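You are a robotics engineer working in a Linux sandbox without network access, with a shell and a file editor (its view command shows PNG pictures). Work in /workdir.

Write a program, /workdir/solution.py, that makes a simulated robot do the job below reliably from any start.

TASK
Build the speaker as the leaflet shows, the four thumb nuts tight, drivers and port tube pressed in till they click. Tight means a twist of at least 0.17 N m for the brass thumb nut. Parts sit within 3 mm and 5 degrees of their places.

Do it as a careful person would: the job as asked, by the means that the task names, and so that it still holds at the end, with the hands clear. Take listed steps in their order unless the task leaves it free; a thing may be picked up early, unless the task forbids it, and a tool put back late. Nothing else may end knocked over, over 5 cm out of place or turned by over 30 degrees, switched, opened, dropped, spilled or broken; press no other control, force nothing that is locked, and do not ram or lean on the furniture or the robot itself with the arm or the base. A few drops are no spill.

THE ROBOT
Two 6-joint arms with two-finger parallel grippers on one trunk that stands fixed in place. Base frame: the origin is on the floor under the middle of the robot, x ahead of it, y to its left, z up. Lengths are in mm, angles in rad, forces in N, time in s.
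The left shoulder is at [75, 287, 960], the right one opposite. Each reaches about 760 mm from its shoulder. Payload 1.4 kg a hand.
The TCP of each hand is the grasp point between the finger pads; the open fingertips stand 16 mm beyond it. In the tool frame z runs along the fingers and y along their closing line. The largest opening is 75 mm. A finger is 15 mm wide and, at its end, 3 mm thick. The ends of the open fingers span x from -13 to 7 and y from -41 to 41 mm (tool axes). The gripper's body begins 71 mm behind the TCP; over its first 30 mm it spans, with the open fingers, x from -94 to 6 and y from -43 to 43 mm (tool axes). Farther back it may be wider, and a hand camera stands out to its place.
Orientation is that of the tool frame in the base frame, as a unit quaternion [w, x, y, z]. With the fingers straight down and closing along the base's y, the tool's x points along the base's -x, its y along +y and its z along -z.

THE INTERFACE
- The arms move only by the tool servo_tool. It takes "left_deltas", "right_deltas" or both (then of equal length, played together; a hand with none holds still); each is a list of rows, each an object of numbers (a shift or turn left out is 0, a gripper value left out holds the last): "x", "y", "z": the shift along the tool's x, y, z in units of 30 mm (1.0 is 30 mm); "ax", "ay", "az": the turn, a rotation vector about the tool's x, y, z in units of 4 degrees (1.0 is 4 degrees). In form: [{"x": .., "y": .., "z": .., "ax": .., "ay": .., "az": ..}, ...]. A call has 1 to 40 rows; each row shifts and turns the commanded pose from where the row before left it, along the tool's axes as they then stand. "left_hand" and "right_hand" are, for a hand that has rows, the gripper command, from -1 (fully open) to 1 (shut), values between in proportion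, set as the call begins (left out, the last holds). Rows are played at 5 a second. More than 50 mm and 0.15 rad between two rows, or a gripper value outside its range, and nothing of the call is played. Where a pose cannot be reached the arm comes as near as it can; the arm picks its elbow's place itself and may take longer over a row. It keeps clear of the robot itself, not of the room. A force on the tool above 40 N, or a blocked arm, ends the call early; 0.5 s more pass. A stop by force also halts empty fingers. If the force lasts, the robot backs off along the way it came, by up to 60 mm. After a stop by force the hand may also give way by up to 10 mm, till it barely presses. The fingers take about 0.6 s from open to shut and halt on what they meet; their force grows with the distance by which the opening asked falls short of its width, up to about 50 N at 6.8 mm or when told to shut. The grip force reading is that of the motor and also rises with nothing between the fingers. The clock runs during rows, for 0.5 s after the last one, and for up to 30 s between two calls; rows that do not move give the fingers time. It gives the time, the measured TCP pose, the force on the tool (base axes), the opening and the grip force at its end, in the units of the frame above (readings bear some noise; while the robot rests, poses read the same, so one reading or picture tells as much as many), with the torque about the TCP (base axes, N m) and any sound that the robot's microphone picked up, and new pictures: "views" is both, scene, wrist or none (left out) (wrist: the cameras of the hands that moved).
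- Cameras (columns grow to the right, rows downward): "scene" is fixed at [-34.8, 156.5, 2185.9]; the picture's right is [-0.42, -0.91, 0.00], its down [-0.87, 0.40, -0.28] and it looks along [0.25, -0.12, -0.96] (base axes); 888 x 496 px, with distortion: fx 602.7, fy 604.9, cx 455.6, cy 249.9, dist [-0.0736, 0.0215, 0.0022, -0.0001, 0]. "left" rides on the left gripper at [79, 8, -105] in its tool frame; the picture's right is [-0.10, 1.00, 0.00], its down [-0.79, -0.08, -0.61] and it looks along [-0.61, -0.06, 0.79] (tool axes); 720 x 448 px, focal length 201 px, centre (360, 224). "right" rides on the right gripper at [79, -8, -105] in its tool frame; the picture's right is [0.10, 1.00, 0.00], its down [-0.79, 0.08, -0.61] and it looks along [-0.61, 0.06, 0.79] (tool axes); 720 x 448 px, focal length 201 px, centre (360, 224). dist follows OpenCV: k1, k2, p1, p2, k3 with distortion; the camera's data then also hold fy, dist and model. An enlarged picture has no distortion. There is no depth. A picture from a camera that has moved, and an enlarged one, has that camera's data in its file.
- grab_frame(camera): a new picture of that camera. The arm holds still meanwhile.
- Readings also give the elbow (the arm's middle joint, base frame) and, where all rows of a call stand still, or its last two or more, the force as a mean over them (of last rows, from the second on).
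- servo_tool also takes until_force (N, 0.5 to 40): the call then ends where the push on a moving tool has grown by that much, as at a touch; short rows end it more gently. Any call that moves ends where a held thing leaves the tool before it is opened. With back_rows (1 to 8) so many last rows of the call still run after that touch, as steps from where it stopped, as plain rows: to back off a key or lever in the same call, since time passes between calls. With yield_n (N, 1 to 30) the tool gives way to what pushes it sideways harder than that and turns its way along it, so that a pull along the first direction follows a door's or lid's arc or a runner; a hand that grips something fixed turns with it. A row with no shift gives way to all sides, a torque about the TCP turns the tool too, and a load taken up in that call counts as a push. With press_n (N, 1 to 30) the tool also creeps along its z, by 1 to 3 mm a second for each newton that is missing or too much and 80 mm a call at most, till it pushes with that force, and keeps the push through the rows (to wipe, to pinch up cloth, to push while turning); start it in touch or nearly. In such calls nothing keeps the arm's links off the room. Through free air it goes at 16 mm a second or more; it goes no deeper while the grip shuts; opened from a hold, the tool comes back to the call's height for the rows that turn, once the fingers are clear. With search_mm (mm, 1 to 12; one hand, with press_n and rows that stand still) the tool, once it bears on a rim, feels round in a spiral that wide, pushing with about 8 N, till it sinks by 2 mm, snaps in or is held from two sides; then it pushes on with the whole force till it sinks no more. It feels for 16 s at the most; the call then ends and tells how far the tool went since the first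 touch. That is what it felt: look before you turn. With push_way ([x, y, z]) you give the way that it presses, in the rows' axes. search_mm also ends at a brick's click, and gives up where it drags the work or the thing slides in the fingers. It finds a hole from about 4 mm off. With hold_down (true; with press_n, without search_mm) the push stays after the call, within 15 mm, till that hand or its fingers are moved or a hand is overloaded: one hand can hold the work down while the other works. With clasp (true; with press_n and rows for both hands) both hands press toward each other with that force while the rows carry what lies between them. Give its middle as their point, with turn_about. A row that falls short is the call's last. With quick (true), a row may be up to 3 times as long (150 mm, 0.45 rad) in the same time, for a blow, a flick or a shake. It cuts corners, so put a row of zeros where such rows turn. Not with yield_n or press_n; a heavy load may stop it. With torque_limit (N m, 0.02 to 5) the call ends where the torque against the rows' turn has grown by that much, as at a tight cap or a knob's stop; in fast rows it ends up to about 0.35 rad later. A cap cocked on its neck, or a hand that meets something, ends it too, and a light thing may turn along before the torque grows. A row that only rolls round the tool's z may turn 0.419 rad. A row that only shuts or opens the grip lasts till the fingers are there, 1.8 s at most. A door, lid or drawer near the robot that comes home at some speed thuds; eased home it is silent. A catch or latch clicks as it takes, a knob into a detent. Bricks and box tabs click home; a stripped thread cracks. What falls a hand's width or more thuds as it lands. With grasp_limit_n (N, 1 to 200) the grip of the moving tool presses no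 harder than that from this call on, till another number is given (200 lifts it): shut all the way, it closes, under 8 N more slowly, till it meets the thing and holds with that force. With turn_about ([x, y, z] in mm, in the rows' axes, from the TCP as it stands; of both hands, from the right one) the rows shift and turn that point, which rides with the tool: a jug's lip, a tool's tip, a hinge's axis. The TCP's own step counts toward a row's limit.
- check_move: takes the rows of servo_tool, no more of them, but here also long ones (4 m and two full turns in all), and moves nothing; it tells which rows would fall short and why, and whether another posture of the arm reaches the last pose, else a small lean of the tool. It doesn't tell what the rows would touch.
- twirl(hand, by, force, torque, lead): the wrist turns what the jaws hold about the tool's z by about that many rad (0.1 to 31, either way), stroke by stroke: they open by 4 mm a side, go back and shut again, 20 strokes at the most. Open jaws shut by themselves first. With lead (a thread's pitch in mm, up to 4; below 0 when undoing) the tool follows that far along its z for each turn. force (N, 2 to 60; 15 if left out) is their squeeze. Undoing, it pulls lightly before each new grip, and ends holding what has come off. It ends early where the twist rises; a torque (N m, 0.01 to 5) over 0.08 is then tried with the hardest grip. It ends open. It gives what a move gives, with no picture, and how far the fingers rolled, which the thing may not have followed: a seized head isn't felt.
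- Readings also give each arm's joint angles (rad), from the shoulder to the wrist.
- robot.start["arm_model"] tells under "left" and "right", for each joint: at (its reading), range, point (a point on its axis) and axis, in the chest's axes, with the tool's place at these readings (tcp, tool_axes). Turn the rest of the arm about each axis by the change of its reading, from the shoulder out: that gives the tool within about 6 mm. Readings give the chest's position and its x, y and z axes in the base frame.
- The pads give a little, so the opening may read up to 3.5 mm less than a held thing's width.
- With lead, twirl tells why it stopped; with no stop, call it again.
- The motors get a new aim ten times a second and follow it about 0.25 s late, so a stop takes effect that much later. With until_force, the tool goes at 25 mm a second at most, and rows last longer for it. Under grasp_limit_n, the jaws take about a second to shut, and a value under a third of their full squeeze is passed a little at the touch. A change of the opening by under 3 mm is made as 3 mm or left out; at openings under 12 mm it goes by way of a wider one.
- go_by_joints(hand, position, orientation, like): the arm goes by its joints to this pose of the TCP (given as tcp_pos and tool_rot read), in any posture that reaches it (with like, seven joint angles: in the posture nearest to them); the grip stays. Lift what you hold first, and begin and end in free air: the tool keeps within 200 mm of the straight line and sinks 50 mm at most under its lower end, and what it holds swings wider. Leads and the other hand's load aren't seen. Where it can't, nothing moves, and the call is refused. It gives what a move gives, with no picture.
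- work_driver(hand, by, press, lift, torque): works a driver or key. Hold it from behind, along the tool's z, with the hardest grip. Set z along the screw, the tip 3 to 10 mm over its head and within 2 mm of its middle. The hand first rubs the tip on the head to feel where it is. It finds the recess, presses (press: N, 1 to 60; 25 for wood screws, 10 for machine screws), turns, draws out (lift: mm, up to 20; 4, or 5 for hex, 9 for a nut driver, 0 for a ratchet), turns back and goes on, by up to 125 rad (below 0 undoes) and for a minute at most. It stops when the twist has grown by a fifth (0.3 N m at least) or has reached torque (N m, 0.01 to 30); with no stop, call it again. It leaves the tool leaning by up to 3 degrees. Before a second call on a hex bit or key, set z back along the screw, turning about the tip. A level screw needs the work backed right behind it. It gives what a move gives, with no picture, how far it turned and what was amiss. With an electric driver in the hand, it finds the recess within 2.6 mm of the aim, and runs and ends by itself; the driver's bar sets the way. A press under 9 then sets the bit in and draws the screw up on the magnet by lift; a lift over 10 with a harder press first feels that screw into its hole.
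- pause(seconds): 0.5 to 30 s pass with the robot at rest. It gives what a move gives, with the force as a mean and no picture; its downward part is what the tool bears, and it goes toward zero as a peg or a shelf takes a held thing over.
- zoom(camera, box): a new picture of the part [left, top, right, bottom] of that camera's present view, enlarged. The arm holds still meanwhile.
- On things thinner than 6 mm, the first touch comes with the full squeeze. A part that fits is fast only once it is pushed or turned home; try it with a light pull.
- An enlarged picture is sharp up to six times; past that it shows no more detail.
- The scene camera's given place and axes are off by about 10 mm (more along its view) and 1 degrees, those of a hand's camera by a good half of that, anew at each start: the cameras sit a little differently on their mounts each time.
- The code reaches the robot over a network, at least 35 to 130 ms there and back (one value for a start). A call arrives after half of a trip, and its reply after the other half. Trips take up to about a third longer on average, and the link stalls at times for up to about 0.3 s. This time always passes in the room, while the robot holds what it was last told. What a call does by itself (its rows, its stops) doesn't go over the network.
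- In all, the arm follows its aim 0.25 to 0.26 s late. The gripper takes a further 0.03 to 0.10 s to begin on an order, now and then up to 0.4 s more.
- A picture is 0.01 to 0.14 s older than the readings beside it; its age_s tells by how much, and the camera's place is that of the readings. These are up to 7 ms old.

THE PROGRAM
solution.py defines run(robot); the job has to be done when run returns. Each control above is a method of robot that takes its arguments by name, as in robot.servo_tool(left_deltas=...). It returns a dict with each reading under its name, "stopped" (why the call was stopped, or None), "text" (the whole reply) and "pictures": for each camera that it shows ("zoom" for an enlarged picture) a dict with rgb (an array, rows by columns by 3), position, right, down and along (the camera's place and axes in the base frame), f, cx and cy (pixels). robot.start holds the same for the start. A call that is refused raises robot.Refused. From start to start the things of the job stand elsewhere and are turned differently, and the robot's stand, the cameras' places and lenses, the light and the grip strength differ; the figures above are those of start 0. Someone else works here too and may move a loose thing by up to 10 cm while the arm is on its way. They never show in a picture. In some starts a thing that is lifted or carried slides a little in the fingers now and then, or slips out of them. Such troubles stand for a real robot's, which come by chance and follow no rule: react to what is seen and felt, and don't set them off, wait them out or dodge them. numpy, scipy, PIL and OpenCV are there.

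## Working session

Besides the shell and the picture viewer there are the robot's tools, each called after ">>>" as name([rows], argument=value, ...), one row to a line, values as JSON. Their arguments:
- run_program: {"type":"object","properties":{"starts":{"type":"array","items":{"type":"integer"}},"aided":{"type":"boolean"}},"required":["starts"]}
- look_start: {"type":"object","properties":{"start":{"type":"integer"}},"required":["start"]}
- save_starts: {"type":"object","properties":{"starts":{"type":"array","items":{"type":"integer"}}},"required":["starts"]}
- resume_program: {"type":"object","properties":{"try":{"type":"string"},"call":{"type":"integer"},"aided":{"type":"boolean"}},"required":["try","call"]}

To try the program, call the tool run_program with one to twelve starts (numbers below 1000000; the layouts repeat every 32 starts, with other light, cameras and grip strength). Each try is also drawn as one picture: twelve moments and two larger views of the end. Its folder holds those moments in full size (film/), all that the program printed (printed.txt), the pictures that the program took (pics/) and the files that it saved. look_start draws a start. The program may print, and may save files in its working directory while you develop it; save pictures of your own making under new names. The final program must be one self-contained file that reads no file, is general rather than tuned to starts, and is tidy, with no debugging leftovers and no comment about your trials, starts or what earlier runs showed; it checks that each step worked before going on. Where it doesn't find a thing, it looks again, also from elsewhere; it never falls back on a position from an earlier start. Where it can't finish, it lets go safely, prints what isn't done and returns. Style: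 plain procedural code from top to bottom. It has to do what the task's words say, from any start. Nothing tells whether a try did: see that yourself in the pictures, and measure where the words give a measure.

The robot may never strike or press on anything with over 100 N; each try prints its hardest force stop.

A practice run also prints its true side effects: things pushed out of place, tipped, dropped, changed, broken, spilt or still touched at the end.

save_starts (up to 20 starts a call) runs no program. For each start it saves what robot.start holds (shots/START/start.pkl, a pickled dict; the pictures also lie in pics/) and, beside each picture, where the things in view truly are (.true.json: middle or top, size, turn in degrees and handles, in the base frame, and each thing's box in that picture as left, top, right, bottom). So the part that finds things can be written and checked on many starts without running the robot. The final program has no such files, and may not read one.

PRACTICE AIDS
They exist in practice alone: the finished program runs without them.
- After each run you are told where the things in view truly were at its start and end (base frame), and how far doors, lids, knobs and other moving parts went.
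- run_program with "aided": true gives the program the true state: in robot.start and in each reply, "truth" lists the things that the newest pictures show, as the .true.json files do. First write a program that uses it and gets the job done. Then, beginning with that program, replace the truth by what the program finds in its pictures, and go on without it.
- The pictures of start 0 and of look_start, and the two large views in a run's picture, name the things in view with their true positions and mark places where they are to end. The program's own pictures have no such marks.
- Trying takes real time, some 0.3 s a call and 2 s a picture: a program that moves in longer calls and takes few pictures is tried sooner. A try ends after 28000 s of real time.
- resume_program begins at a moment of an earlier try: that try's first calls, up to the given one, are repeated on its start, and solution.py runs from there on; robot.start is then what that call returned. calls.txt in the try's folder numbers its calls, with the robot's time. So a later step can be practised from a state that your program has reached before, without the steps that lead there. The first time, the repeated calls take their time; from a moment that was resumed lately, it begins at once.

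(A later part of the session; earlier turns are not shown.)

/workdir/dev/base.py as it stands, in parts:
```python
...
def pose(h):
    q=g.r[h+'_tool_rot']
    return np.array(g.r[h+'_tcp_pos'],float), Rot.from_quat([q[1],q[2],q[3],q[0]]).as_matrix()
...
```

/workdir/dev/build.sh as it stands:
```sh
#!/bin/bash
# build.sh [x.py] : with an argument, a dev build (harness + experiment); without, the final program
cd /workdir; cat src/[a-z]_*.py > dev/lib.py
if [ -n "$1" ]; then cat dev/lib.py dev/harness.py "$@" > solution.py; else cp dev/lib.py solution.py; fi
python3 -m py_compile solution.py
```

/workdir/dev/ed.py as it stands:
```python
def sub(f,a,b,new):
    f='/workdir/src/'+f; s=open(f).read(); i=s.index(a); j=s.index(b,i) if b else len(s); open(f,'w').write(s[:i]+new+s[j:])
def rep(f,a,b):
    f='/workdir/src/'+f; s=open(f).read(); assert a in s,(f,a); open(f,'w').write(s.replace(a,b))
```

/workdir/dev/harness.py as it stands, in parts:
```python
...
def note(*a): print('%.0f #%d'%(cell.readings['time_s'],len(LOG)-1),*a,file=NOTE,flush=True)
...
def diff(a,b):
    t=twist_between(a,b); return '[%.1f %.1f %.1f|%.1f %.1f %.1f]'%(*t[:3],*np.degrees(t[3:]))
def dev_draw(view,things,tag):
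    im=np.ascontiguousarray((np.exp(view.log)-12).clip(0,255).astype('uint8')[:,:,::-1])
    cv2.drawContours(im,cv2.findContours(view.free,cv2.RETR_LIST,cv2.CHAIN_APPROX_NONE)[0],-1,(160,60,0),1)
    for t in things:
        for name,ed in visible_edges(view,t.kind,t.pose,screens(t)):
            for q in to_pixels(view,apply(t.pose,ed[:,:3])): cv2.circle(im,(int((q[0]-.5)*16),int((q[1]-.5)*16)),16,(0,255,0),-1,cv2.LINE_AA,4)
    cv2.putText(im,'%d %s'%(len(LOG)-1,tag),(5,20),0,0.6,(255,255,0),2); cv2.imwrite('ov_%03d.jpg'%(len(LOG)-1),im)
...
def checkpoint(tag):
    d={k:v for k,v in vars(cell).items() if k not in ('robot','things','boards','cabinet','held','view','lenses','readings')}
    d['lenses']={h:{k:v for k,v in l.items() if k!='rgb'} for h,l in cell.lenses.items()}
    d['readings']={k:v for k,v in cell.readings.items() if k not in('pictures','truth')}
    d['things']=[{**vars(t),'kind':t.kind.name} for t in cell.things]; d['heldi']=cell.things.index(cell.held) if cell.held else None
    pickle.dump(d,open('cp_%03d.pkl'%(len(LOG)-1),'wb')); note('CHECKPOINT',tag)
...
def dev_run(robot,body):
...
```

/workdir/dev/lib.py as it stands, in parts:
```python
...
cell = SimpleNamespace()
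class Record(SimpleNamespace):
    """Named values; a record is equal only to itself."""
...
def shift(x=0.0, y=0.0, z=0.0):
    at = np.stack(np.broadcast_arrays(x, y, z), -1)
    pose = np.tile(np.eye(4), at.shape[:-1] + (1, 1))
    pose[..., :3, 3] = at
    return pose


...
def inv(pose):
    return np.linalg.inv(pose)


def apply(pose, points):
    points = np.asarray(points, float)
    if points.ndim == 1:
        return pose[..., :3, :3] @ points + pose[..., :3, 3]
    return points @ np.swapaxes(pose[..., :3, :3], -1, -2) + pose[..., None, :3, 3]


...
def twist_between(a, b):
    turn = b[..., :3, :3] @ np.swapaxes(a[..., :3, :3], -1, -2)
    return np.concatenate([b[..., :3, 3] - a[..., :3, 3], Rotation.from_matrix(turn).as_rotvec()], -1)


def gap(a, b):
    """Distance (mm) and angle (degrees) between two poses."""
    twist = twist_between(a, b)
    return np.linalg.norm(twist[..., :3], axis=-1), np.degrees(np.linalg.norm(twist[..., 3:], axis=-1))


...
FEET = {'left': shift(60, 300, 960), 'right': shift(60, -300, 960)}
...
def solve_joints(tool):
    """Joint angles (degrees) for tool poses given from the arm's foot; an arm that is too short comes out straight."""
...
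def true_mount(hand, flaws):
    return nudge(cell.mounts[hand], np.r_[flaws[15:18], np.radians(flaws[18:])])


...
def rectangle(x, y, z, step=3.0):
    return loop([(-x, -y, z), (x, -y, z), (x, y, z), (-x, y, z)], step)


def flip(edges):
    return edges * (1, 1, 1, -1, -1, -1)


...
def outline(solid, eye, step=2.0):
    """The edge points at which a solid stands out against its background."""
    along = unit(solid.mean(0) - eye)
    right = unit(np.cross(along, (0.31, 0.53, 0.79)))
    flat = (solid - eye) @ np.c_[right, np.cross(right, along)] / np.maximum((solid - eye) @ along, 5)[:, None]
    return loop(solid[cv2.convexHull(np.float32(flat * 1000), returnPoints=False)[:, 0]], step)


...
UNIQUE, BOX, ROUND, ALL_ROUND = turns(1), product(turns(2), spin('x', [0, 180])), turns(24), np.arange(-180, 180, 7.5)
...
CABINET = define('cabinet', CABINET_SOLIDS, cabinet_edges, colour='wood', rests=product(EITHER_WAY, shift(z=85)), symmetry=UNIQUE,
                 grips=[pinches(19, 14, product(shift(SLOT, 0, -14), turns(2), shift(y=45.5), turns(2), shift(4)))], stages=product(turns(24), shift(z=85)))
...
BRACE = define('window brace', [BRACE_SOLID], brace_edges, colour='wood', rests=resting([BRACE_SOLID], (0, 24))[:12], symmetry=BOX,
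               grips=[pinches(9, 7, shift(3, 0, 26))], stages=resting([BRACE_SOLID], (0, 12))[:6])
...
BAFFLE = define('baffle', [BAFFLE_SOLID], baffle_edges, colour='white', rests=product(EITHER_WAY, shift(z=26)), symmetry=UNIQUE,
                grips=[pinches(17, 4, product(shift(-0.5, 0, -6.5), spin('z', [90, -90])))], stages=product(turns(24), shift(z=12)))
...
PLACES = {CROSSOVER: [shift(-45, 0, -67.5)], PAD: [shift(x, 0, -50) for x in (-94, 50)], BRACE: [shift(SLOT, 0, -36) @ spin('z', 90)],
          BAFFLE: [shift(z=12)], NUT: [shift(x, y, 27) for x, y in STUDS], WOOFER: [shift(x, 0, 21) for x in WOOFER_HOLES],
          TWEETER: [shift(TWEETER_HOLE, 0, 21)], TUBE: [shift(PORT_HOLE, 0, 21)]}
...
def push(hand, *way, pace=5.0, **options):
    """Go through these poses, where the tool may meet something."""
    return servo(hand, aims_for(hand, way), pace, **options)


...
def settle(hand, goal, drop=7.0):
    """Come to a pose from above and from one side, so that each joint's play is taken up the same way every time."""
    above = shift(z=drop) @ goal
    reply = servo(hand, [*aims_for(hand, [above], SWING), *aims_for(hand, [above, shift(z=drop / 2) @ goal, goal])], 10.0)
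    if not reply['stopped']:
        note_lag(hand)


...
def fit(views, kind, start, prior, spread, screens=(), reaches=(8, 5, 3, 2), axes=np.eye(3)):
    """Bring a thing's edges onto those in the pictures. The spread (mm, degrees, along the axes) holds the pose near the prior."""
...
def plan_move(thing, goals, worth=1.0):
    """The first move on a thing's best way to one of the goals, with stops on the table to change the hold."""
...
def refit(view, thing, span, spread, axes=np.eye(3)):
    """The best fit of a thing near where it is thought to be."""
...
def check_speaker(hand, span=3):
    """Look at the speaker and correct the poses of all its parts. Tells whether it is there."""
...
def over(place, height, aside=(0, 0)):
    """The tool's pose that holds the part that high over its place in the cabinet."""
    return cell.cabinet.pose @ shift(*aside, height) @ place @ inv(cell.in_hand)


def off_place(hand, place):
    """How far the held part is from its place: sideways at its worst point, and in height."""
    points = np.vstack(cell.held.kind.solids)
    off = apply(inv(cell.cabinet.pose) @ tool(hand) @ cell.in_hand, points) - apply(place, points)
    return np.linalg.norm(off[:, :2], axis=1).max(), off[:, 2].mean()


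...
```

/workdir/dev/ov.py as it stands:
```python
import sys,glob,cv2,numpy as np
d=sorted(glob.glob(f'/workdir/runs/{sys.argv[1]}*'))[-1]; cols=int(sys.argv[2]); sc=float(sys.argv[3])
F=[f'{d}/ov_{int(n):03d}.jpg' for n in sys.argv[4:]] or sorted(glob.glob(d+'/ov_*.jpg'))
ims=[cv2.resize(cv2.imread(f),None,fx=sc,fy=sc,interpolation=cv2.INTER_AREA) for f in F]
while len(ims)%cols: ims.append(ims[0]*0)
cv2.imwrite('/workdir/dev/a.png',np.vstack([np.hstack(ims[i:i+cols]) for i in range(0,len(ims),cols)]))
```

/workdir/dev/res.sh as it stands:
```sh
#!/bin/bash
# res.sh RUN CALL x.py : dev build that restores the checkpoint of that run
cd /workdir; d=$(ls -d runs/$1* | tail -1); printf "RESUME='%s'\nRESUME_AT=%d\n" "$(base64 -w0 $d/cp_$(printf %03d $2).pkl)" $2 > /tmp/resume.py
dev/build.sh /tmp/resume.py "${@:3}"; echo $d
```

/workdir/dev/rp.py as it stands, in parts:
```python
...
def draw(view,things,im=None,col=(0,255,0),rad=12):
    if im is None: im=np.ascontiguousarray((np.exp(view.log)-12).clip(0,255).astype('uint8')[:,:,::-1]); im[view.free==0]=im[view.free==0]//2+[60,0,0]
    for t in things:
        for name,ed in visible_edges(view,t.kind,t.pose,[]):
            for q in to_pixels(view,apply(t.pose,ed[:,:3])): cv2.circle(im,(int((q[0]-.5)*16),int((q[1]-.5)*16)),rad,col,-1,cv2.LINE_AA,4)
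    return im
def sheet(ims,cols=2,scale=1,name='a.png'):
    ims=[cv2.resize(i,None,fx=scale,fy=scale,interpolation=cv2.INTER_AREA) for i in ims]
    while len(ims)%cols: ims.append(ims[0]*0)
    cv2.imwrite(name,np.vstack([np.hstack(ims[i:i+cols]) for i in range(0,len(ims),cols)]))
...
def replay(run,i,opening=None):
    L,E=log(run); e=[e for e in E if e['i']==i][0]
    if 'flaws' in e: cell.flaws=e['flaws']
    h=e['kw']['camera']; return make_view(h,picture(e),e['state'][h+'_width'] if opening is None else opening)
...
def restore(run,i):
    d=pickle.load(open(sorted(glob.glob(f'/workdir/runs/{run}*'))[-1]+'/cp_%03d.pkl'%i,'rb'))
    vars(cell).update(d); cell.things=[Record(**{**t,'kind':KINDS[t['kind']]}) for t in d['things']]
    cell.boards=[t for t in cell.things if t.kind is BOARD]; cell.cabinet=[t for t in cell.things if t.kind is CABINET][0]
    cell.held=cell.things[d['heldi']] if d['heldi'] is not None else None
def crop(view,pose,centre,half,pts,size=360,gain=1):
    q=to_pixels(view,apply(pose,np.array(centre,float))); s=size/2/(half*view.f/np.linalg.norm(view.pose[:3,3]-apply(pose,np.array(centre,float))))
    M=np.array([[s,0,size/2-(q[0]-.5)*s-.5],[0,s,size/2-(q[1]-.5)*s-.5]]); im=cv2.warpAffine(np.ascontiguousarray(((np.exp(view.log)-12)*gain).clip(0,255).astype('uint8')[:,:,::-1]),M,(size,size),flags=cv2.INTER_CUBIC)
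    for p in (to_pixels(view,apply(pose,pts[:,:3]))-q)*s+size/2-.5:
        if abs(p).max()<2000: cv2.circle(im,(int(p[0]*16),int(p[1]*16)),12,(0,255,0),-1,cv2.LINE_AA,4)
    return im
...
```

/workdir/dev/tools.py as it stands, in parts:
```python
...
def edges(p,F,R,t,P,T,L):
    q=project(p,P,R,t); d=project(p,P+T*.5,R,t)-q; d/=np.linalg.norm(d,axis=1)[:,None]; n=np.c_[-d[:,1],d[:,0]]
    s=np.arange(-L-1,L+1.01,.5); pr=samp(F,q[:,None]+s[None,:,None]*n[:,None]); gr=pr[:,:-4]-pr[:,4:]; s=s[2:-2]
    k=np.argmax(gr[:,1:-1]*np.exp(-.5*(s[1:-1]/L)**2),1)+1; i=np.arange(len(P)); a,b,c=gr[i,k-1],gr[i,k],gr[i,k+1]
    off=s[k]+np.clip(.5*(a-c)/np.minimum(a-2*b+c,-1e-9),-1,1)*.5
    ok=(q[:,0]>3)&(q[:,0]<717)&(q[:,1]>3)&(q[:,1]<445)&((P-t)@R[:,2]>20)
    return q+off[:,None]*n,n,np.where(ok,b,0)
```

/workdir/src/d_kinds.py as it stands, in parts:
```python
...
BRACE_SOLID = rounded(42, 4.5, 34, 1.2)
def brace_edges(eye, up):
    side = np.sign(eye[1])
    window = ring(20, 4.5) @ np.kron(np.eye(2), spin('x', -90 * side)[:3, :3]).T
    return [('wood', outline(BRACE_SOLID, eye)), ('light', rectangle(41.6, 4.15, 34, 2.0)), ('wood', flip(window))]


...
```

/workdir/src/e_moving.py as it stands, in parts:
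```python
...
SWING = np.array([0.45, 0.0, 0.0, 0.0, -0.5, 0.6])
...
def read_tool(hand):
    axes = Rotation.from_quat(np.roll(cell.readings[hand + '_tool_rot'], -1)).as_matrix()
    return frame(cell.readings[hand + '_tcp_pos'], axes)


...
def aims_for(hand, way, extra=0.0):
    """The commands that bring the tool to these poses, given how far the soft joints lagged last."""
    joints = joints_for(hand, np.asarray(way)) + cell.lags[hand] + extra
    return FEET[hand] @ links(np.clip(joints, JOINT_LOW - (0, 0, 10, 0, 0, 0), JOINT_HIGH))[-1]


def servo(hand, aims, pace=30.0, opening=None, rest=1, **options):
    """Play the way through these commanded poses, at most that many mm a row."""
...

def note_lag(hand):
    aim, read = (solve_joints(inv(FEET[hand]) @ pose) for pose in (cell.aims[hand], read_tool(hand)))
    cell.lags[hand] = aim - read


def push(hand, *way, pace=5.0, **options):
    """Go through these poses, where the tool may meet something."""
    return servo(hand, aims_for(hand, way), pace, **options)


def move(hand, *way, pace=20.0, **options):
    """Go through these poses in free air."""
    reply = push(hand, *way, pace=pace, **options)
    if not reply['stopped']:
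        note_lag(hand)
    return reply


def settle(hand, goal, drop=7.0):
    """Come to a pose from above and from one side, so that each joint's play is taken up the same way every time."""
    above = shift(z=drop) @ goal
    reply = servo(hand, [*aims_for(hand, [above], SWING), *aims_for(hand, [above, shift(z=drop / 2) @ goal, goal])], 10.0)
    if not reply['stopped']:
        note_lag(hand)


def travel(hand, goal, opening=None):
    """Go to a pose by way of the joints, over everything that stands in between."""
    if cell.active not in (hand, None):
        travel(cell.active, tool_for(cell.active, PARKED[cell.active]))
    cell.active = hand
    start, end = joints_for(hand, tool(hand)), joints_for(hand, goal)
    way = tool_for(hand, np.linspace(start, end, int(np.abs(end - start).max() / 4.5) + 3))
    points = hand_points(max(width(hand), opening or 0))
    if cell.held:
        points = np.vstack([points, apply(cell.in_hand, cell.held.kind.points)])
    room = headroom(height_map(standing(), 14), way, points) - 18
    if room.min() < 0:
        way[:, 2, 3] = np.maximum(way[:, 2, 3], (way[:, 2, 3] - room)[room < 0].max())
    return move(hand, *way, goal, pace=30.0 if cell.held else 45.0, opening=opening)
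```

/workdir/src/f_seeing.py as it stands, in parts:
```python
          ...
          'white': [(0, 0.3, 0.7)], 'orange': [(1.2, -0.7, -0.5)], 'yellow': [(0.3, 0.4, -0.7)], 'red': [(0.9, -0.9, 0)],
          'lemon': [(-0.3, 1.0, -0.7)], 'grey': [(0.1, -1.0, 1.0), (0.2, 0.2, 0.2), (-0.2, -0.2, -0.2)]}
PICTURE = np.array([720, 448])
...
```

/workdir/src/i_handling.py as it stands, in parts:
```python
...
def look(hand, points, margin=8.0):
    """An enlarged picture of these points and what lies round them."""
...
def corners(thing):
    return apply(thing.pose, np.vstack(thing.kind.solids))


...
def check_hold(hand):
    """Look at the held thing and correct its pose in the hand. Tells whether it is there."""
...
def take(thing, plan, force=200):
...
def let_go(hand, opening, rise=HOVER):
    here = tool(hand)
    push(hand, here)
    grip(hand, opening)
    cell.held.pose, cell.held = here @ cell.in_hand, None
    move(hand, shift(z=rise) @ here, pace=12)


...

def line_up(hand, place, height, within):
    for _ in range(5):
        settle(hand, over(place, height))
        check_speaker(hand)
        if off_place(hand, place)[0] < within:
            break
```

```bash
cd /workdir && cat runs/019*/note.txt | sed 's/lag \[[^]]*\]//' | cut -c1-160
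```

```text
126 #57 PLAN damping pad left 54 0.39 True (354.9 70.4 808.6 y103.0 t0.3)
132 #59 refit damping pad 0.74 n129 [-2.2 -0.3 -1.0|-2.0 1.6 -0.0]
140 #64 refit damping pad 0.80 n114 [-0.5 -1.8 0.3|-0.0 0.4 0.0]
140 #64 taken True F [-0.7 -0.5 -0.8] T [ 0.03 -0.01 -0.03] w 53.8 g 10.5  
140 #64 inhand [2.7 0.2 -1.4|-0.5 0.3 -0.2]
146 #66 refit cabinet 0.79 n386 [0.2 -1.2 -0.6|-0.0 -0.2 -0.2]
150 #69 refit damping pad 0.80 n113 [0.0 -0.1 0.1|-0.0 -0.1 0.1]
150 #69 CHECKPOINT before damping pad
152 #71 refit cabinet 0.80 n191 [0.2 1.2 -0.1|0.1 0.1 0.2]
152 #71 off 1.6 12.9 [1.5 -0.5 12.9|0.0 -0.0 0.1]  F [-0.  0.  0.] w 53.8
154 #73 refit cabinet 0.79 n185 [0.3 0.7 0.0|-0.0 0.0 0.1]
154 #73 off 1.3 13.0 [0.3 -1.2 13.0|-0.2 0.2 -0.2]  F [0. 0. 0.] w 53.8
156 #75 refit cabinet 0.79 n176 [0.1 -0.2 0.4|-0.0 -0.0 0.0]
156 #75 off 1.2 11.1 [-0.2 1.1 11.1|0.1 -0.1 -0.2]  F [-0.  0.  0.] w 53.8
157 #77 refit cabinet 0.78 n170 [-0.2 0.0 -0.2|-0.0 0.0 -0.0]
157 #77 off 0.3 12.5 [-0.1 0.1 12.5|-0.1 0.2 0.2]  F [1. 0. 1.] w 53.8
159 #78 off 0.5 6.4 [0.3 -0.2 6.4|0.1 -0.1 0.2]  F [-0. -1.  1.] w 53.8
159 #78 IN
160 #79 off 0.2 6.3 [0.1 -0.0 6.3|0.1 -0.1 0.2]  F [-0.  0.  1.] w 53.8
160 #80 refit damping pad 0.76 n76 [-0.1 0.1 -0.1|2.0 0.3 0.2]
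164 #84 refit cabinet 0.74 n333 [0.1 -0.4 0.1|0.0 -0.1 -0.1]
164 #85 refit damping pad 0.83 n146 [-1.1 -0.4 0.2|1.9 -0.1 0.3]
164 #85 CHECKPOINT done damping pad
164 #85 PLAN damping pad left 30 0.74 True (371.5 -73.5 806.8 y-167.0 t13.8)
168 #87 refit damping pad 0.63 n112 [-2.4 1.4 -0.7|1.5 -0.1 1.2]
176 #92 refit damping pad 0.71 n85 [0.0 -1.7 -0.1|-0.5 0.7 0.2]
176 #92 taken True F [-0.5 -0.1 -0.9] T [-0.02 -0.03 -0.02] w 29.8 g 9.7  
176 #92 inhand [-1.4 -0.0 -0.9|0.3 -0.4 -0.1]
185 #94 refit cabinet 0.91 n398 [0.2 -2.0 1.1|-0.1 0.0 -0.1]
189 #97 refit damping pad 0.60 n46 [-0.2 -0.0 0.1|-0.0 0.1 0.0]
189 #97 CHECKPOINT before damping pad
191 #99 refit cabinet 0.83 n270 [0.4 2.1 -0.7|-0.1 0.1 0.1]
191 #99 off 1.7 13.5 [1.2 -0.9 13.5|0.2 0.1 0.2]  F [-1.  1.  0.] w 29.8
192 #101 refit cabinet 0.84 n275 [0.0 0.1 -0.1|-0.0 -0.0 0.0]
192 #101 off 0.9 12.5 [-0.2 -0.8 12.5|-0.3 0.3 -0.1]  F [-1.  1. -0.] w 29.8
194 #102 off 0.5 2.7 [-0.1 0.4 2.7|0.1 0.0 0.0]  F [ 0. -0.  1.] w 29.8
194 #102 IN
195 #103 off 0.5 2.7 [-0.2 0.4 2.7|0.1 0.0 0.0]  F [ 1. -1. -1.] w 29.8
195 #104 refit damping pad 0.62 n45 [-0.1 -0.0 0.0|0.1 0.1 0.1]
200 #108 refit cabinet 0.87 n391 [0.4 -0.9 0.9|-0.0 -0.0 -0.0]
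200 #109 refit damping pad 0.66 n88 [0.3 1.1 -0.1|0.2 0.9 -1.2]
200 #109 CHECKPOINT done damping pad
200 #109 PLAN window brace left 9 0.94 True (379.2 -19.3 825.3 y-166.9 t6.7)
205 #111 refit window brace 0.66 n202 [-0.3 -0.7 -0.3|0.3 0.4 0.1]
212 #116 refit window brace 0.43 n75 [0.0 -2.2 0.4|0.0 0.2 0.8]
212 #116 taken False F [ 0.7 -0.2 -1. ] T [-0.01  0.    0.03] w 8.4 g 50.0  
212 #116 inhand [-1.1 0.0 -0.9|0.0 -0.1 -0.1]
218 #118 refit cabinet 0.89 n482 [-1.0 -1.2 -0.6|0.1 0.0 -0.2]
220 #120 refit window brace 0.36 n64 [-0.5 -0.4 1.8|-0.4 -2.6 1.5]
220 #120 CHECKPOINT before window brace
221 #122 refit cabinet 0.87 n452 [0.9 1.2 -0.2|0.0 -0.0 0.2]
221 #122 off 1.8 70.0 [0.9 -1.2 70.0|-0.3 0.1 -0.2]  F [ 0. -1.  3.] w 8.4
223 #124 refit cabinet 0.88 n460 [0.4 0.1 0.0|0.0 -0.0 0.1]
223 #124 off 0.7 70.2 [0.4 -0.4 70.2|-0.2 0.0 -0.2]  F [ 3. -3.  2.] w 8.4
225 #126 refit cabinet 0.89 n468 [-0.1 0.2 -0.0|-0.0 0.0 -0.0]
225 #126 off 0.9 70.5 [-0.6 -0.1 70.5|0.1 0.1 0.3]  F [ 2. -2.  2.] w 8.4
226 #128 refit cabinet 0.89 n471 [-0.4 -0.3 -0.0|-0.0 0.0 -0.0]
226 #128 off 1.4 72.7 [0.3 1.2 72.7|0.2 -0.1 0.2]  F [ 1.  0. -0.] w 8.4
228 #130 refit cabinet 0.89 n466 [-0.1 0.1 -0.0|0.0 0.0 -0.0]
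228 #130 off 1.2 70.6 [0.7 0.6 70.6|0.3 -0.1 -0.3]  F [-2.  1.  1.] w 8.4
230 #131 off 1.1 70.2 [0.6 0.2 70.2|0.3 -0.6 -0.2]  F [ 2. -2.  5.] w 8.4
232 #133 refit cabinet 0.88 n459 [0.6 0.1 -0.0|-0.0 -0.0 0.0]
232 #133 off 2.2 70.2 [-1.4 -1.5 70.2|-0.2 0.1 0.2]  F [ 3. -3.  3.] w 8.4
233 #135 refit cabinet 0.89 n467 [-0.7 -0.4 0.0|0.1 -0.0 -0.1]
233 #135 off 1.3 68.8 [0.5 1.1 68.8|-0.0 0.1 -0.2]  F [ 1. -2.  0.] w 8.4
235 #137 refit cabinet 0.90 n466 [0.3 -0.1 0.0|-0.0 0.0 0.1]
235 #137 off 1.6 70.5 [-1.2 0.7 70.5|-0.2 0.4 0.1]  F [ 4. -4.  3.] w 8.4
237 #139 refit cabinet 0.89 n460 [0.2 0.0 0.4|-0.0 -0.1 -0.0]
237 #139 off 1.2 69.9 [-0.3 -0.9 69.9|-0.3 0.0 0.2]  F [ 4. -3.  3.] w 8.4
239 #141 refit cabinet 0.89 n468 [-0.2 -0.2 -0.1|0.0 -0.0 -0.0]
239 #141 off 0.6 70.3 [-0.3 0.2 70.3|-0.0 -0.1 -0.3]  F [ 4. -4.  4.] w 8.4
240 #142 off 1.0 70.0 [0.3 -0.8 70.0|0.1 -0.2 -0.3]  F [ 2. -2.  4.] w 8.4
242 #144 refit cabinet 0.87 n453 [-0.5 0.4 -0.1|-0.0 0.0 -0.0]
242 #144 off 1.6 70.5 [1.3 -0.8 70.5|0.3 -0.1 0.2]  F [ 1. -0.  1.] w 8.4
244 #146 refit cabinet 0.88 n459 [0.9 0.4 -0.2|-0.0 0.0 0.1]
244 #146 off 1.0 70.5 [0.8 -0.1 70.5|0.3 -0.2 -0.1]  F [ 1. -1.  0.] w 8.4
245 #148 refit cabinet 0.88 n456 [-0.0 0.1 0.1|0.0 -0.0 0.0]
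245 #148 off 1.9 70.1 [-0.9 -1.3 70.1|-0.3 0.1 -0.4]  F [ 2. -1.  2.] w 8.4
247 #150 refit cabinet 0.89 n468 [-0.4 -0.6 0.2|0.0 0.0 -0.0]
247 #150 off 1.1 71.8 [-0.2 0.8 71.8|0.2 0.0 0.3]  F [0. 0. 1.] w 8.4
249 #152 refit cabinet 0.89 n463 [0.1 0.4 -0.3|-0.0 0.0 0.0]
249 #152 off 0.9 70.7 [0.7 -0.1 70.7|0.1 -0.0 0.2]  F [ 0.  0. -0.] w 8.4
250 #153 off 1.3 69.4 [0.9 0.5 69.4|-0.3 -0.4 0.2]  F [ 4. -3.  6.] w 8.4
252 #155 refit cabinet 0.89 n465 [0.1 -0.3 0.0|0.0 -0.0 -0.0]
252 #155 off 0.8 70.0 [-0.6 0.1 70.0|-0.5 -0.1 0.0]  F [0. 0. 2.] w 8.4
254 #157 refit cabinet 0.89 n465 [-0.4 -0.5 0.2|-0.0 0.0 -0.0]
254 #157 off 1.1 70.4 [0.5 0.8 70.4|0.1 -0.1 0.1]  F [ 1. -2.  1.] w 8.4
256 #159 refit cabinet 0.89 n466 [-0.3 0.1 -0.0|0.0 -0.0 -0.0]
256 #159 off 0.2 70.6 [-0.1 0.1 70.6|0.1 0.1 0.1]  F [ 1. -1. -0.] w 8.4
257 #160 off 0.8 70.0 [-0.3 0.4 70.0|0.1 -0.3 -0.2]  F [ 3. -4.  6.] w 8.4
259 #162 refit cabinet 0.88 n459 [-0.1 0.1 -0.2|0.0 0.0 0.0]
259 #162 off 0.5 70.7 [-0.3 0.0 70.7|0.1 -0.0 -0.3]  F [ 1. -1.  0.] w 8.4
261 #163 off 0.9 70.1 [-0.5 -0.1 70.1|0.3 -0.3 -0.3]  F [ 2. -3.  6.] w 8.4
263 #165 refit cabinet 0.88 n454 [1.0 0.9 -0.3|-0.0 0.0 0.2]
263 #165 off 1.5 70.5 [0.9 -1.1 70.5|0.1 -0.0 -0.1]  F [-3.  2.  1.] w 8.4
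264 #167 refit cabinet 0.89 n467 [-0.0 -0.1 0.1|-0.0 -0.0 -0.0]
264 #167 off 0.9 72.1 [0.7 0.2 72.1|0.2 -0.1 -0.1]  F [-0. -1.  0.] w 8.4
266 #169 refit cabinet 0.90 n462 [-0.1 -0.1 0.1|0.0 -0.0 -0.0]
266 #169 off 1.3 70.3 [-1.1 -0.2 70.3|-0.3 0.1 -0.2]  F [ 2. -2.  2.] w 8.4
268 #171 refit cabinet 0.89 n465 [-0.3 -0.2 -0.0|-0.0 0.0 -0.0]
268 #171 off 1.5 70.2 [1.1 0.7 70.2|-0.1 -0.1 0.3]  F [ 1. -0.  2.] w 8.4
269 #173 refit cabinet 0.89 n469 [-0.2 -0.1 0.2|0.1 -0.0 -0.1]
269 #173 off 0.9 70.3 [-0.5 0.5 70.3|0.2 -0.2 0.3]  F [ 2. -2.  3.] w 8.4
271 #174 off 0.7 69.6 [-0.4 -0.2 69.6|0.1 -0.3 0.1]  F [ 1. -1.  4.] w 8.4
275 #175 off 15.7 44.3 [2.6 13.4 44.3|2.9 -2.3 -0.1]  F [ 1.  2. 17.] w 8.4
275 #176 refit window brace 0.24 n37 [0.4 0.3 0.8|1.6 -0.1 0.1]
282 #180 refit cabinet 0.88 n508 [-0.8 -1.2 -0.0|-0.1 0.1 -0.1]
282 #181 refit window brace 0.23 n61 [0.7 -2.7 0.9|-0.7 -0.8 -0.6]
282 #181 CHECKPOINT done window brace
282 #181 PLAN baffle left 17 0.90 True (375.2 -22.9 843.0 y-167.2 t6.7)
286 #183 refit baffle 0.87 n352 [1.2 -0.7 -0.3|-0.3 -0.0 -0.1]
293 #188 refit baffle 0.84 n302 [0.8 -0.7 -0.4|0.1 0.3 0.5]
293 #188 taken True F [-5.9 -0.1 -2.2] T [ 0.06 -0.06  0.03] w 19.7 g 49.9  
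293 #188 inhand [-0.6 -0.7 1.8|0.1 0.3 -0.7]
297 #190 refit cabinet 0.72 n120 [1.0 0.9 0.5|0.0 0.0 0.2]
299 #192 refit baffle 0.82 n297 [-0.1 -0.3 -0.1|-0.4 1.1 0.3]
299 #192 CHECKPOINT before baffle
301 #194 refit cabinet 0.70 n83 [-1.0 -0.7 -0.1|0.1 0.0 -0.1]
301 #194 off 3.0 24.7 [-0.4 2.4 24.7|0.1 -0.2 0.2]  F [ 2. -2. -2.] w 19.4
303 #196 refit cabinet 0.83 n71 [1.5 1.3 -0.0|0.0 0.0 0.2]
303 #196 off 3.7 28.0 [1.4 -2.5 28.0|0.0 0.1 -0.3]  F [-0. -2. -2.] w 19.4
304 #198 refit cabinet 0.84 n73 [0.0 -0.1 -0.0|-0.0 0.0 -0.0]
304 #198 off 1.1 26.7 [0.6 -0.5 26.7|0.1 -0.1 0.1]  F [ 2. -2. -2.] w 19.4
306 #200 refit cabinet 0.84 n73 [-0.4 -0.3 -0.2|-0.0 -0.0 -0.0]
306 #200 off 1.4 25.6 [-1.2 0.4 25.6|0.0 0.1 -0.0]  F [-2.  2. -2.] w 19.4
308 #202 refit cabinet 0.76 n119 [-0.0 -0.0 -0.0|-0.0 -0.0 -0.0]
308 #202 off 2.1 31.1 [0.7 1.8 31.1|0.1 -0.2 0.1]  F [-1.  0. -2.] w 19.4
310 #203 off 1.6 23.6 [0.6 0.9 23.6|0.2 -0.2 0.2]  F [ 2. -2.  1.] w 19.4
312 #205 refit cabinet 0.84 n73 [-0.3 -0.2 0.1|-0.0 0.0 -0.0]
312 #205 off 1.5 27.6 [1.0 0.7 27.6|-0.0 -0.1 0.1]  F [ 0. -1. -1.] w 19.4
313 #207 refit cabinet 0.84 n72 [0.4 0.2 0.2|-0.0 0.0 0.0]
313 #207 off 1.5 24.3 [-1.0 -0.7 24.3|-0.3 0.2 0.1]  F [ 0. -0. -3.] w 19.4
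315 #209 refit cabinet 0.85 n72 [-0.4 -0.3 0.1|-0.0 0.0 -0.1]
315 #209 off 0.3 24.9 [-0.2 -0.0 24.9|-0.1 0.2 0.0]  F [ 2. -2. -1.] w 19.4
317 #210 off 1.9 19.1 [-1.0 -0.6 19.1|0.0 0.2 -0.3]  F [ 1. -1. -1.] w 19.4
317 #210 IN
318 #211 off 1.5 8.4 [-1.0 -0.4 8.4|0.2 -0.2 -0.2]  F [ 2. -2.  5.] w 19.4
318 #212 refit baffle 0.84 n278 [-0.0 0.1 -0.1|-0.4 0.1 -0.1]
323 #216 refit baffle 0.38 n144 [1.1 1.7 1.7|0.0 -0.2 0.9]
323 #217 refit baffle 0.82 n313 [0.2 2.0 8.2|-3.4 -0.6 0.1]
323 #217 CHECKPOINT done baffle
```

```bash
cd /workdir && python3 dev/ov.py 019 3 0.6 111 116 120 122 192 196
```

```text
(no output)
```

View /workdir/dev/a.png

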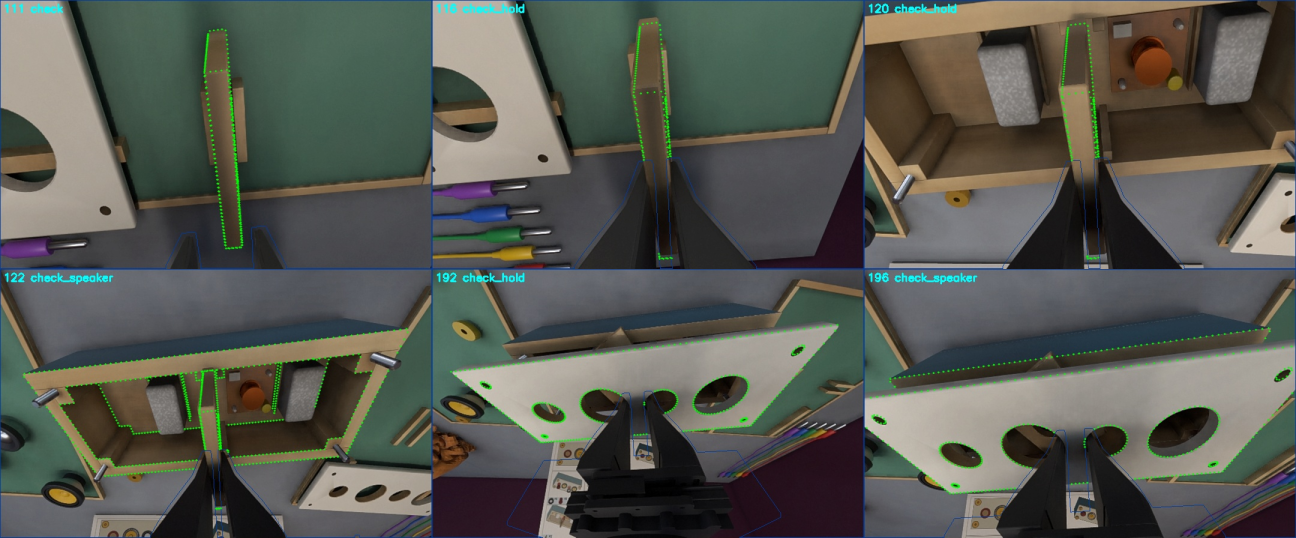

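```bash
cd /workdir/dev && cat > x4.py <<'E'
def body():
    h='left'; place=PLACES[BRACE][0]; t=cell.held
    place=min((place@s for s in BOX),key=lambda p:gap(cell.cabinet.pose@p,t.pose)[1])
    settle(h,over(place,76)); check_speaker(h); settle(h,over(place,75)); off_place(h,place)
    push(h,over(place,64),pace=2.5); off_place(h,place)
    for R in (2,3,4,5,6):
        for q in range(4):
            a=np.radians(q*90+np.array([30,60,90]))
            push(h,*[over(place,64,(R*np.cos(b),R*np.sin(b))) for b in a],pace=8,rest=0)
            z=off_place(h,place)[1]
        if z<65: break
def run(robot): dev_run(robot,body)
E
cd .. && dev/res.sh 019 120 dev/x4.py
```

```text
runs/019_start17
```

>>> resume_program(try="runs/019_start17", call=120)

```text
start 17: the program ran to its end; ended at 248 s after 24 calls; force stops 0; side effects: speaker brace is still touched; picture: runs/020_start17/film.png
truly, at the start (base frame, mm): speaker cabinet middle [379.0, -23.0, 794.0], turned -79.0 degrees; crossover middle [402.0, 231.0, 768.0], turned -119.0 degrees; window brace middle [401.0, 381.0, 782.0], turned -90.0 degrees; damping pad middle [320.0, 309.0, 768.0], turned -102.0 degrees; damping pad middle [320.0, 236.0, 768.0], turned 0.0 degrees; speaker baffle middle [518.0, 295.0, 768.0], turned -90.0 degrees; woofer middle [554.0, -257.0, 768.0], turned 34.0 degrees; woofer middle [505.0, -367.0, 768.0], turned -102.0 degrees; tweeter middle [456.0, -297.0, 761.0], turned -86.0 degrees; port tube middle [358.0, -393.0, 765.0], turned -8.0 degrees; brass thumb nut middle [533.0, -150.0, 747.0], turned 40.0 degrees; brass thumb nut middle [367.0, -278.0, 755.0], turned -13.0 degrees; brass thumb nut middle [300.0, -290.0, 755.0], turned 170.0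 degrees; brass thumb nut middle [574.0, -443.0, 755.0], turned 83.0 degrees; cabinet parts board middle [430.0, 295.0, 753.0], turned -90.0 degrees; purple plug middle [552.0, 464.0, 747.0], turned -90.0 degrees
truly, at the end (base frame, mm): speaker cabinet middle [379.0, -23.0, 794.0], turned -79.0 degrees; crossover middle [371.0, 12.0, 769.0], turned -78.0 degrees; window brace middle [379.0, -30.0, 859.0], turned -168.0 degrees; damping pad middle [361.0, 60.0, 775.0], turned 102.0 degrees; damping pad middle [390.0, -79.0, 775.0], turned 100.0 degrees; speaker baffle middle [518.0, 295.0, 768.0], turned -90.0 degrees; woofer middle [554.0, -257.0, 768.0], turned 34.0 degrees; woofer middle [505.0, -367.0, 768.0], turned -102.0 degrees; tweeter middle [456.0, -297.0, 761.0], turned -86.0 degrees; port tube middle [358.0, -393.0, 765.0], turned -8.0 degrees; brass thumb nut middle [533.0, -150.0, 747.0], turned 40.0 degrees; brass thumb nut middle [367.0, -278.0, 755.0], turned -13.0 degrees; brass thumb nut middle [300.0, -290.0, 755.0], turned 170.0 degrees; brass thumb nut middle [574.0, -443.0, 755.0], turned 83.0 degrees; cabinet parts board middle [430.0, 295.0, 753.0], turned -90.0 degrees; speaker leaflet middle [750.0, -48.0, 873.0], turned -86.0 degrees
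```

```bash
cd /workdir && cat runs/020*/note.txt | sed 's/lag \[[^]]*\]//' | cut -c1-160; head -3 runs/019*/calls.txt | cut -c1-150; sed -n 118,122p runs/019*/calls.txt | cut -c1-100
```

```text
221 #122 refit cabinet 0.88 n460 [1.1 1.2 -0.1|0.0 -0.0 0.2]
223 #123 off 0.6 74.7 [0.1 0.4 74.7|-0.0 0.1 0.2]  F [ 2. -2.  2.] w 8.4
225 #124 off 0.4 69.9 [-0.0 -0.3 69.9|-0.0 0.1 0.2]  F [ 3. -4.  3.] w 8.4
226 #125 off 0.7 69.7 [-0.4 0.2 69.7|-0.0 0.1 0.2]  F [-3.  2.  2.] w 8.4
227 #126 off 1.0 70.2 [-0.7 -0.1 70.2|-0.1 -0.2 0.2]  F [ 2. -2.  4.] w 8.4
228 #127 off 2.0 70.1 [0.4 -1.9 70.1|0.0 -0.3 -0.0]  F [ 2. -2.  4.] w 8.4
229 #128 off 1.8 70.0 [0.3 -1.8 70.0|0.1 -0.2 -0.0]  F [-1.  2.  1.] w 8.4
231 #129 off 0.4 69.8 [-0.2 0.2 69.8|-0.2 -0.1 -0.1]  F [ 1. -1.  3.] w 8.4
232 #130 off 1.2 70.2 [-0.7 -0.1 70.2|0.2 -0.7 -0.0]  F [ 2. -2.  3.] w 8.4
233 #131 off 2.3 70.0 [0.2 -2.1 70.0|0.2 -0.7 -0.3]  F [-1.  2.  2.] w 8.4
234 #132 off 1.4 69.8 [0.3 -1.2 69.8|-0.1 -0.2 -0.2]  F [-4.  4. -2.] w 8.4
235 #133 off 1.0 69.8 [-0.1 0.8 69.8|-0.3 -0.0 -0.1]  F [ 2. -3.  2.] w 8.4
237 #134 off 1.4 70.0 [-0.8 0.1 70.0|0.1 -0.9 -0.2]  F [ 0. -0.  3.] w 8.4
238 #135 off 2.1 69.8 [-0.0 -1.9 69.8|0.1 -0.9 -0.2]  F [-3.  3.  1.] w 8.4
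239 #136 off 2.0 69.6 [0.9 -1.4 69.6|-0.2 -0.2 -0.2]  F [-3.  2.  0.] w 8.4
240 #137 off 1.2 69.7 [-0.1 0.9 69.7|-0.4 -0.0 -0.2]  F [ 2. -2.  3.] w 8.4
241 #138 off 1.2 70.4 [-0.3 -0.1 70.4|0.1 -1.2 -0.2]  F [ 4. -4.  4.] w 8.4
242 #139 off 2.6 70.0 [0.1 -2.4 70.0|0.2 -1.0 -0.2]  F [-1.  3.  2.] w 8.4
244 #140 off 1.9 69.4 [1.1 -1.4 69.4|-0.2 0.2 -0.2]  F [-6.  5. -0.] w 8.4
245 #141 off 2.1 69.5 [0.4 1.7 69.5|-0.4 -0.0 -0.4]  F [ 2. -3.  4.] w 8.4
246 #142 off 1.5 70.2 [-0.5 0.7 70.2|0.2 -1.2 -0.3]  F [ 3. -2.  3.] w 8.4
247 #143 off 2.3 70.4 [0.6 -2.0 70.4|0.5 -1.1 -0.0]  F [2. 0. 3.] w 8.4
248 #144 off 2.1 69.9 [1.5 -1.2 69.9|-0.0 0.2 -0.2]  F [-3.  2. -0.] w 8.4
1 3.6 s servo_tool
2 6.7 s servo_tool
3 6.7 s zoom
118 217.8 s zoom
119 219.7 s servo_tool
120 219.7 s zoom
121 221.3 s servo_tool
122 221.4 s zoom
```

```bash
cd /workdir/dev && python3 - <<'E'
from rp import *
ims=[]
restore('019',120)
for i in (118,120,122):
    v=replay('019',i)
    f=fit([v],CABINET,cell.cabinet.pose,cell.cabinet.pose,[3,3,2,.5,.5,1],[])
    for y in (-40,40):
        ims.append(crop(v,f.pose,(-2,y,-3),22,np.zeros((0,3)),330,1.5))
sheet([ims[k] for k in (0,2,4,1,3,5)],3)
E
```

```text
(no output)
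```

View /workdir/dev/a.png

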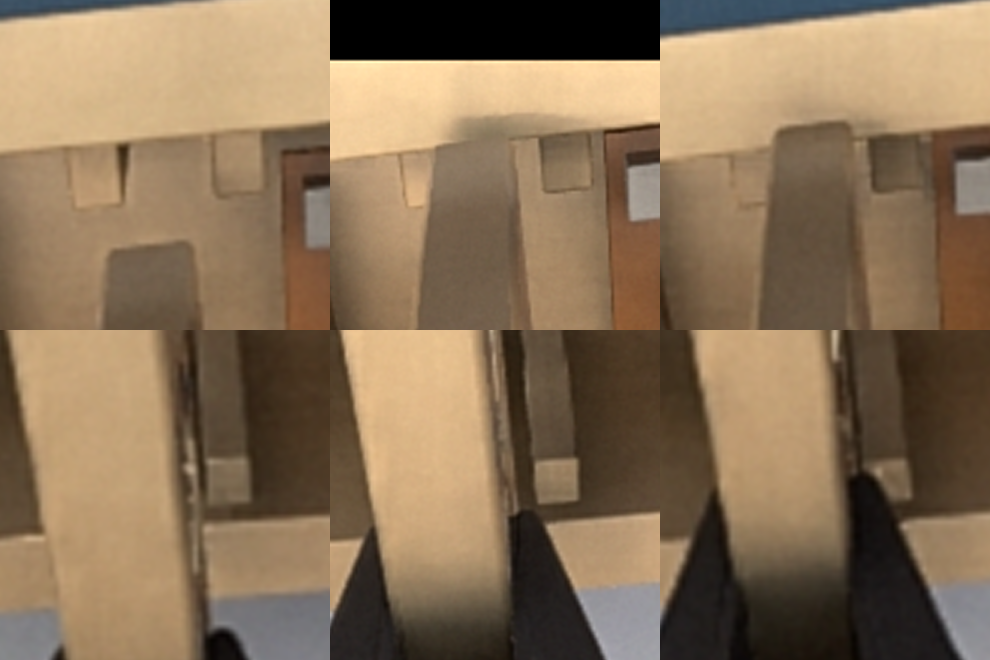

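```bash
cd /workdir/dev && python3 - <<'E'
from ed import *
rep('f_seeing.py',"'grey': [(0.1, -1.0, 1.0), (0.2, 0.2, 0.2), (-0.2, -0.2, -0.2)]}","'grey': [(0.1, -1.0, 1.0), (0.2, 0.2, 0.2), (-0.2, -0.2, -0.2)],\n          'timber': [(1.2, 0, -1.2), (0.25, 0.25, 0.25), (-0.25, -0.25, -0.25)]}")
rep('d_kinds.py',"return [('wood', outline(BRACE_SOLID, eye)), ('light', rectangle(41.6, 4.15, 34, 2.0)), ('wood', flip(window))]",
"""ends = [edges[np.abs(edges[:, 4]) > 0.9] for edges in (outline(BRACE_SOLID, eye, 0.5), rectangle(41.65, 3.5, 33.65, 0.5))]
    return [('timber', np.vstack([outline(BRACE_SOLID, eye, 3.0), *ends, flip(window) if abs(eye[1]) > 25 else window[:0]]))]""")
E
cd .. && dev/build.sh && cd dev && python3 - <<'E'
from rp import *
restore('019',120); t=cell.held
ims=[]
for i in (116,118,120,122,124,159):
    v=replay('019',i); T=v.pose@inv(true_mount('left',cell.flaws['left'])); t.pose=T@cell.in_hand
    f=refit(v,t,3,[2,.5,2,1.5,3,1.5],T[:3,:3]); tw=twist_between(cell.in_hand,inv(T)@f.pose)
    print(i,'%.2f %d'%(f.share,f.count),tw[:3],np.degrees(tw[3:]), 'bottom',apply(inv(T)@f.pose,np.array([0,0,-34.]))-apply(cell.in_hand,np.array([0,0,-34.])))
    ims.append(draw(v,[Record(kind=BRACE,pose=f.pose)])[:,240:480])
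sheet(ims,6,.9)
E
```

```text
116 0.85 105 [ 1.83 -0.01  0.04] [-0.29  0.71 -0.84] bottom [ 2.25  0.1  -0.01]
118 0.82 99 [1.99 0.07 0.35] [ 0.14 -0.12 -0.58] bottom [ 1.92 -0.06  0.36]
120 0.71 88 [ 2.04 -0.09  0.18] [-0.48 -0.21 -0.44] bottom [1.92 0.16 0.19]
122 0.81 99 [ 1.96 -0.17  0.39] [-0.27 -0.12 -0.47] bottom [ 1.89 -0.04  0.39]
124 0.83 101 [ 1.99 -0.21  0.29] [-0.25 -0.14 -0.26] bottom [ 1.91 -0.08  0.3 ]
159 0.75 95 [ 2.01 -0.23  0.28] [-0.16 -0.03 -0.29] bottom [ 1.99 -0.16  0.28]
```

View /workdir/dev/a.png

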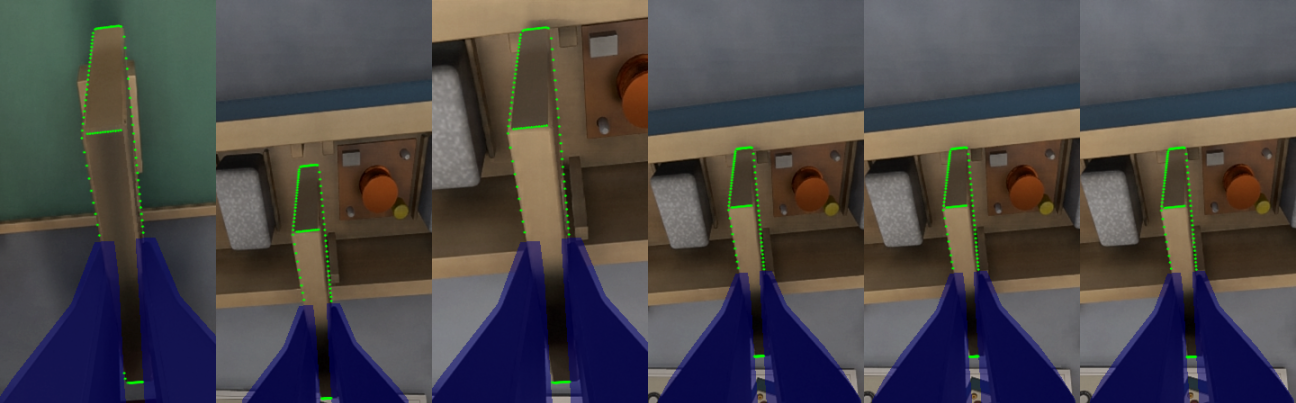

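```bash
cd /workdir/dev && python3 - <<'E'
from ed import *
sub('e_moving.py','def note_lag','def push','''def note_lag(hand, trust=1.0):
    aim, read = (solve_joints(inv(FEET[hand]) @ pose) for pose in (cell.aims[hand], read_tool(hand)))
    cell.lags[hand] += trust * (aim - read - cell.lags[hand])


''')
sub('e_moving.py','def settle','def travel','''def settle(hand, goal, way=(), pace=15.0, trust=0.6, **options):
    """Come to a pose from above and from one side, so that each joint's play is taken up the same way every time."""
    down = shift(z=[11, 6, 2, 0]) @ goal
    aims = aims_for(hand, [*way, down[0], *down])
    aims[-5] = aims_for(hand, down[0], SWING)
    reply = servo(hand, aims, pace, **options)
    if not reply['stopped']:
        note_lag(hand, trust)
    return reply


''')
rep('e_moving.py',"return move(hand, *way, goal, pace=30.0 if cell.held else 45.0, opening=opening)","return settle(hand, goal, way[:-1], 30.0 if cell.held else 45.0, 1.0, opening=opening)")
sub('i_handling.py','def line_up',None,'''def line_up(hand, place, height, within, aside=(0, 0)):
    for _ in range(5):
        settle(hand, over(place, height, aside))
        check_speaker(hand)
        if off_place(hand, shift(*aside) @ place)[0] < within:
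            break


PECKS = [(0, 0), (0, 0), (0, 0), (0, 1), (0, -1), (1, 0), (-1, 0), (1, 1), (-1, -1), (1, -1), (-1, 1)]


def enter(hand, place, entry, within):
    """Line the held part up over its place and lower it gently, until it sinks past the height at which it engages."""
    for aside in PECKS:
        line_up(hand, place, entry + 4, within, aside)
        push(hand, over(place, entry - 6, aside), pace=2.5)
        if off_place(hand, place)[1] < entry - 2.5:
            return True
        push(hand, over(place, entry + 8))
        check_hold(hand)
    return False
''')
E
cat > x4.py <<'E'
def finish(h,t,place,span,clear,drop=0):
    push(h,over(place,drop or -4),pace=4); off_place(h,place); check_hold(h)
    let_go(h,span+4,clear+10); t.pose=cell.cabinet.pose@place; t.fitted=True; check_speaker(h)
    v=look(h,corners(t)); f=refit(v,t,4,[4,4,4,4,4,4]); dev_draw(v,[Record(kind=t.kind,pose=f.pose)],'final'); checkpoint('done '+t.kind.name)
def body():
    h='left'; place=PLACES[BRACE][0]; t=cell.held; c=cell.cabinet
    place=min((place@s for s in BOX),key=lambda p:gap(c.pose@p,t.pose)[1])
    check_hold(h); note(enter(h,place,70,0.6)); note(enter(h,place,66,0.6) if off_place(h,place)[1]>65 else 'deep')
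    finish(h,t,place,9,30)
    t=[t for t in cell.things if t.kind is BAFFLE][0]; place=PLACES[BAFFLE][0]
    p=plan_move(t,(c.pose@place)[None]); h=p.hand
    ok=take(t,p); note('inhand',diff(inv(p.grasp),cell.in_hand))
    travel(h,over(place,60)); check_speaker(h,8); check_hold(h); checkpoint('before baffle')
    note(enter(h,place,24,0.8)); finish(h,t,place,20,30)
def run(robot): dev_run(robot,body)
E
cd .. && dev/res.sh 019 120 dev/x4.py
```

```text
runs/019_start17
```

>>> resume_program(try="runs/019_start17", call=120)

```text
start 17: the program ran to its end; ended at 283 s after 54 calls; force stops 0; side effects: none; picture: runs/021_start17/film.png
truly, at the start (base frame, mm): speaker cabinet middle [379.0, -23.0, 794.0], turned -79.0 degrees; crossover middle [402.0, 231.0, 768.0], turned -119.0 degrees; window brace middle [401.0, 381.0, 782.0], turned -90.0 degrees; damping pad middle [320.0, 309.0, 768.0], turned -102.0 degrees; damping pad middle [320.0, 236.0, 768.0], turned 0.0 degrees; speaker baffle middle [518.0, 295.0, 768.0], turned -90.0 degrees; woofer middle [554.0, -257.0, 768.0], turned 34.0 degrees; woofer middle [505.0, -367.0, 768.0], turned -102.0 degrees; tweeter middle [456.0, -297.0, 761.0], turned -86.0 degrees; port tube middle [358.0, -393.0, 765.0], turned -8.0 degrees; brass thumb nut middle [533.0, -150.0, 747.0], turned 40.0 degrees; brass thumb nut middle [367.0, -278.0, 755.0], turned -13.0 degrees; brass thumb nut middle [300.0, -290.0, 755.0], turned 170.0 degrees; brass thumb nut middle [574.0, -443.0, 755.0], turned 83.0 degrees; cabinet parts board middle [430.0, 295.0, 753.0], turned -90.0 degrees; purple plug middle [552.0, 464.0, 747.0], turned -90.0 degrees
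truly, at the end (base frame, mm): speaker cabinet middle [379.0, -23.0, 794.0], turned -79.0 degrees; crossover middle [371.0, 12.0, 769.0], turned -78.0 degrees; window brace middle [381.0, -30.0, 789.0], turned -169.0 degrees; damping pad middle [361.0, 60.0, 775.0], turned 102.0 degrees; damping pad middle [390.0, -79.0, 775.0], turned 100.0 degrees; speaker baffle middle [381.0, -32.0, 831.0], turned -79.0 degrees; woofer middle [554.0, -257.0, 768.0], turned 34.0 degrees; woofer middle [505.0, -367.0, 768.0], turned -102.0 degrees; tweeter middle [456.0, -297.0, 761.0], turned -86.0 degrees; port tube middle [358.0, -393.0, 765.0], turned -8.0 degrees; brass thumb nut middle [533.0, -150.0, 747.0], turned 40.0 degrees; brass thumb nut middle [367.0, -278.0, 755.0], turned -13.0 degrees; brass thumb nut middle [300.0, -290.0, 755.0], turned 170.0 degrees; brass thumb nut middle [574.0, -443.0, 755.0], turned 83.0 degrees; cabinet parts board middle [431.0, 295.0, 753.0], turned -90.0 degrees; driver parts board middle [445.0, -362.0, 746.0], turned -90.0 degrees
```

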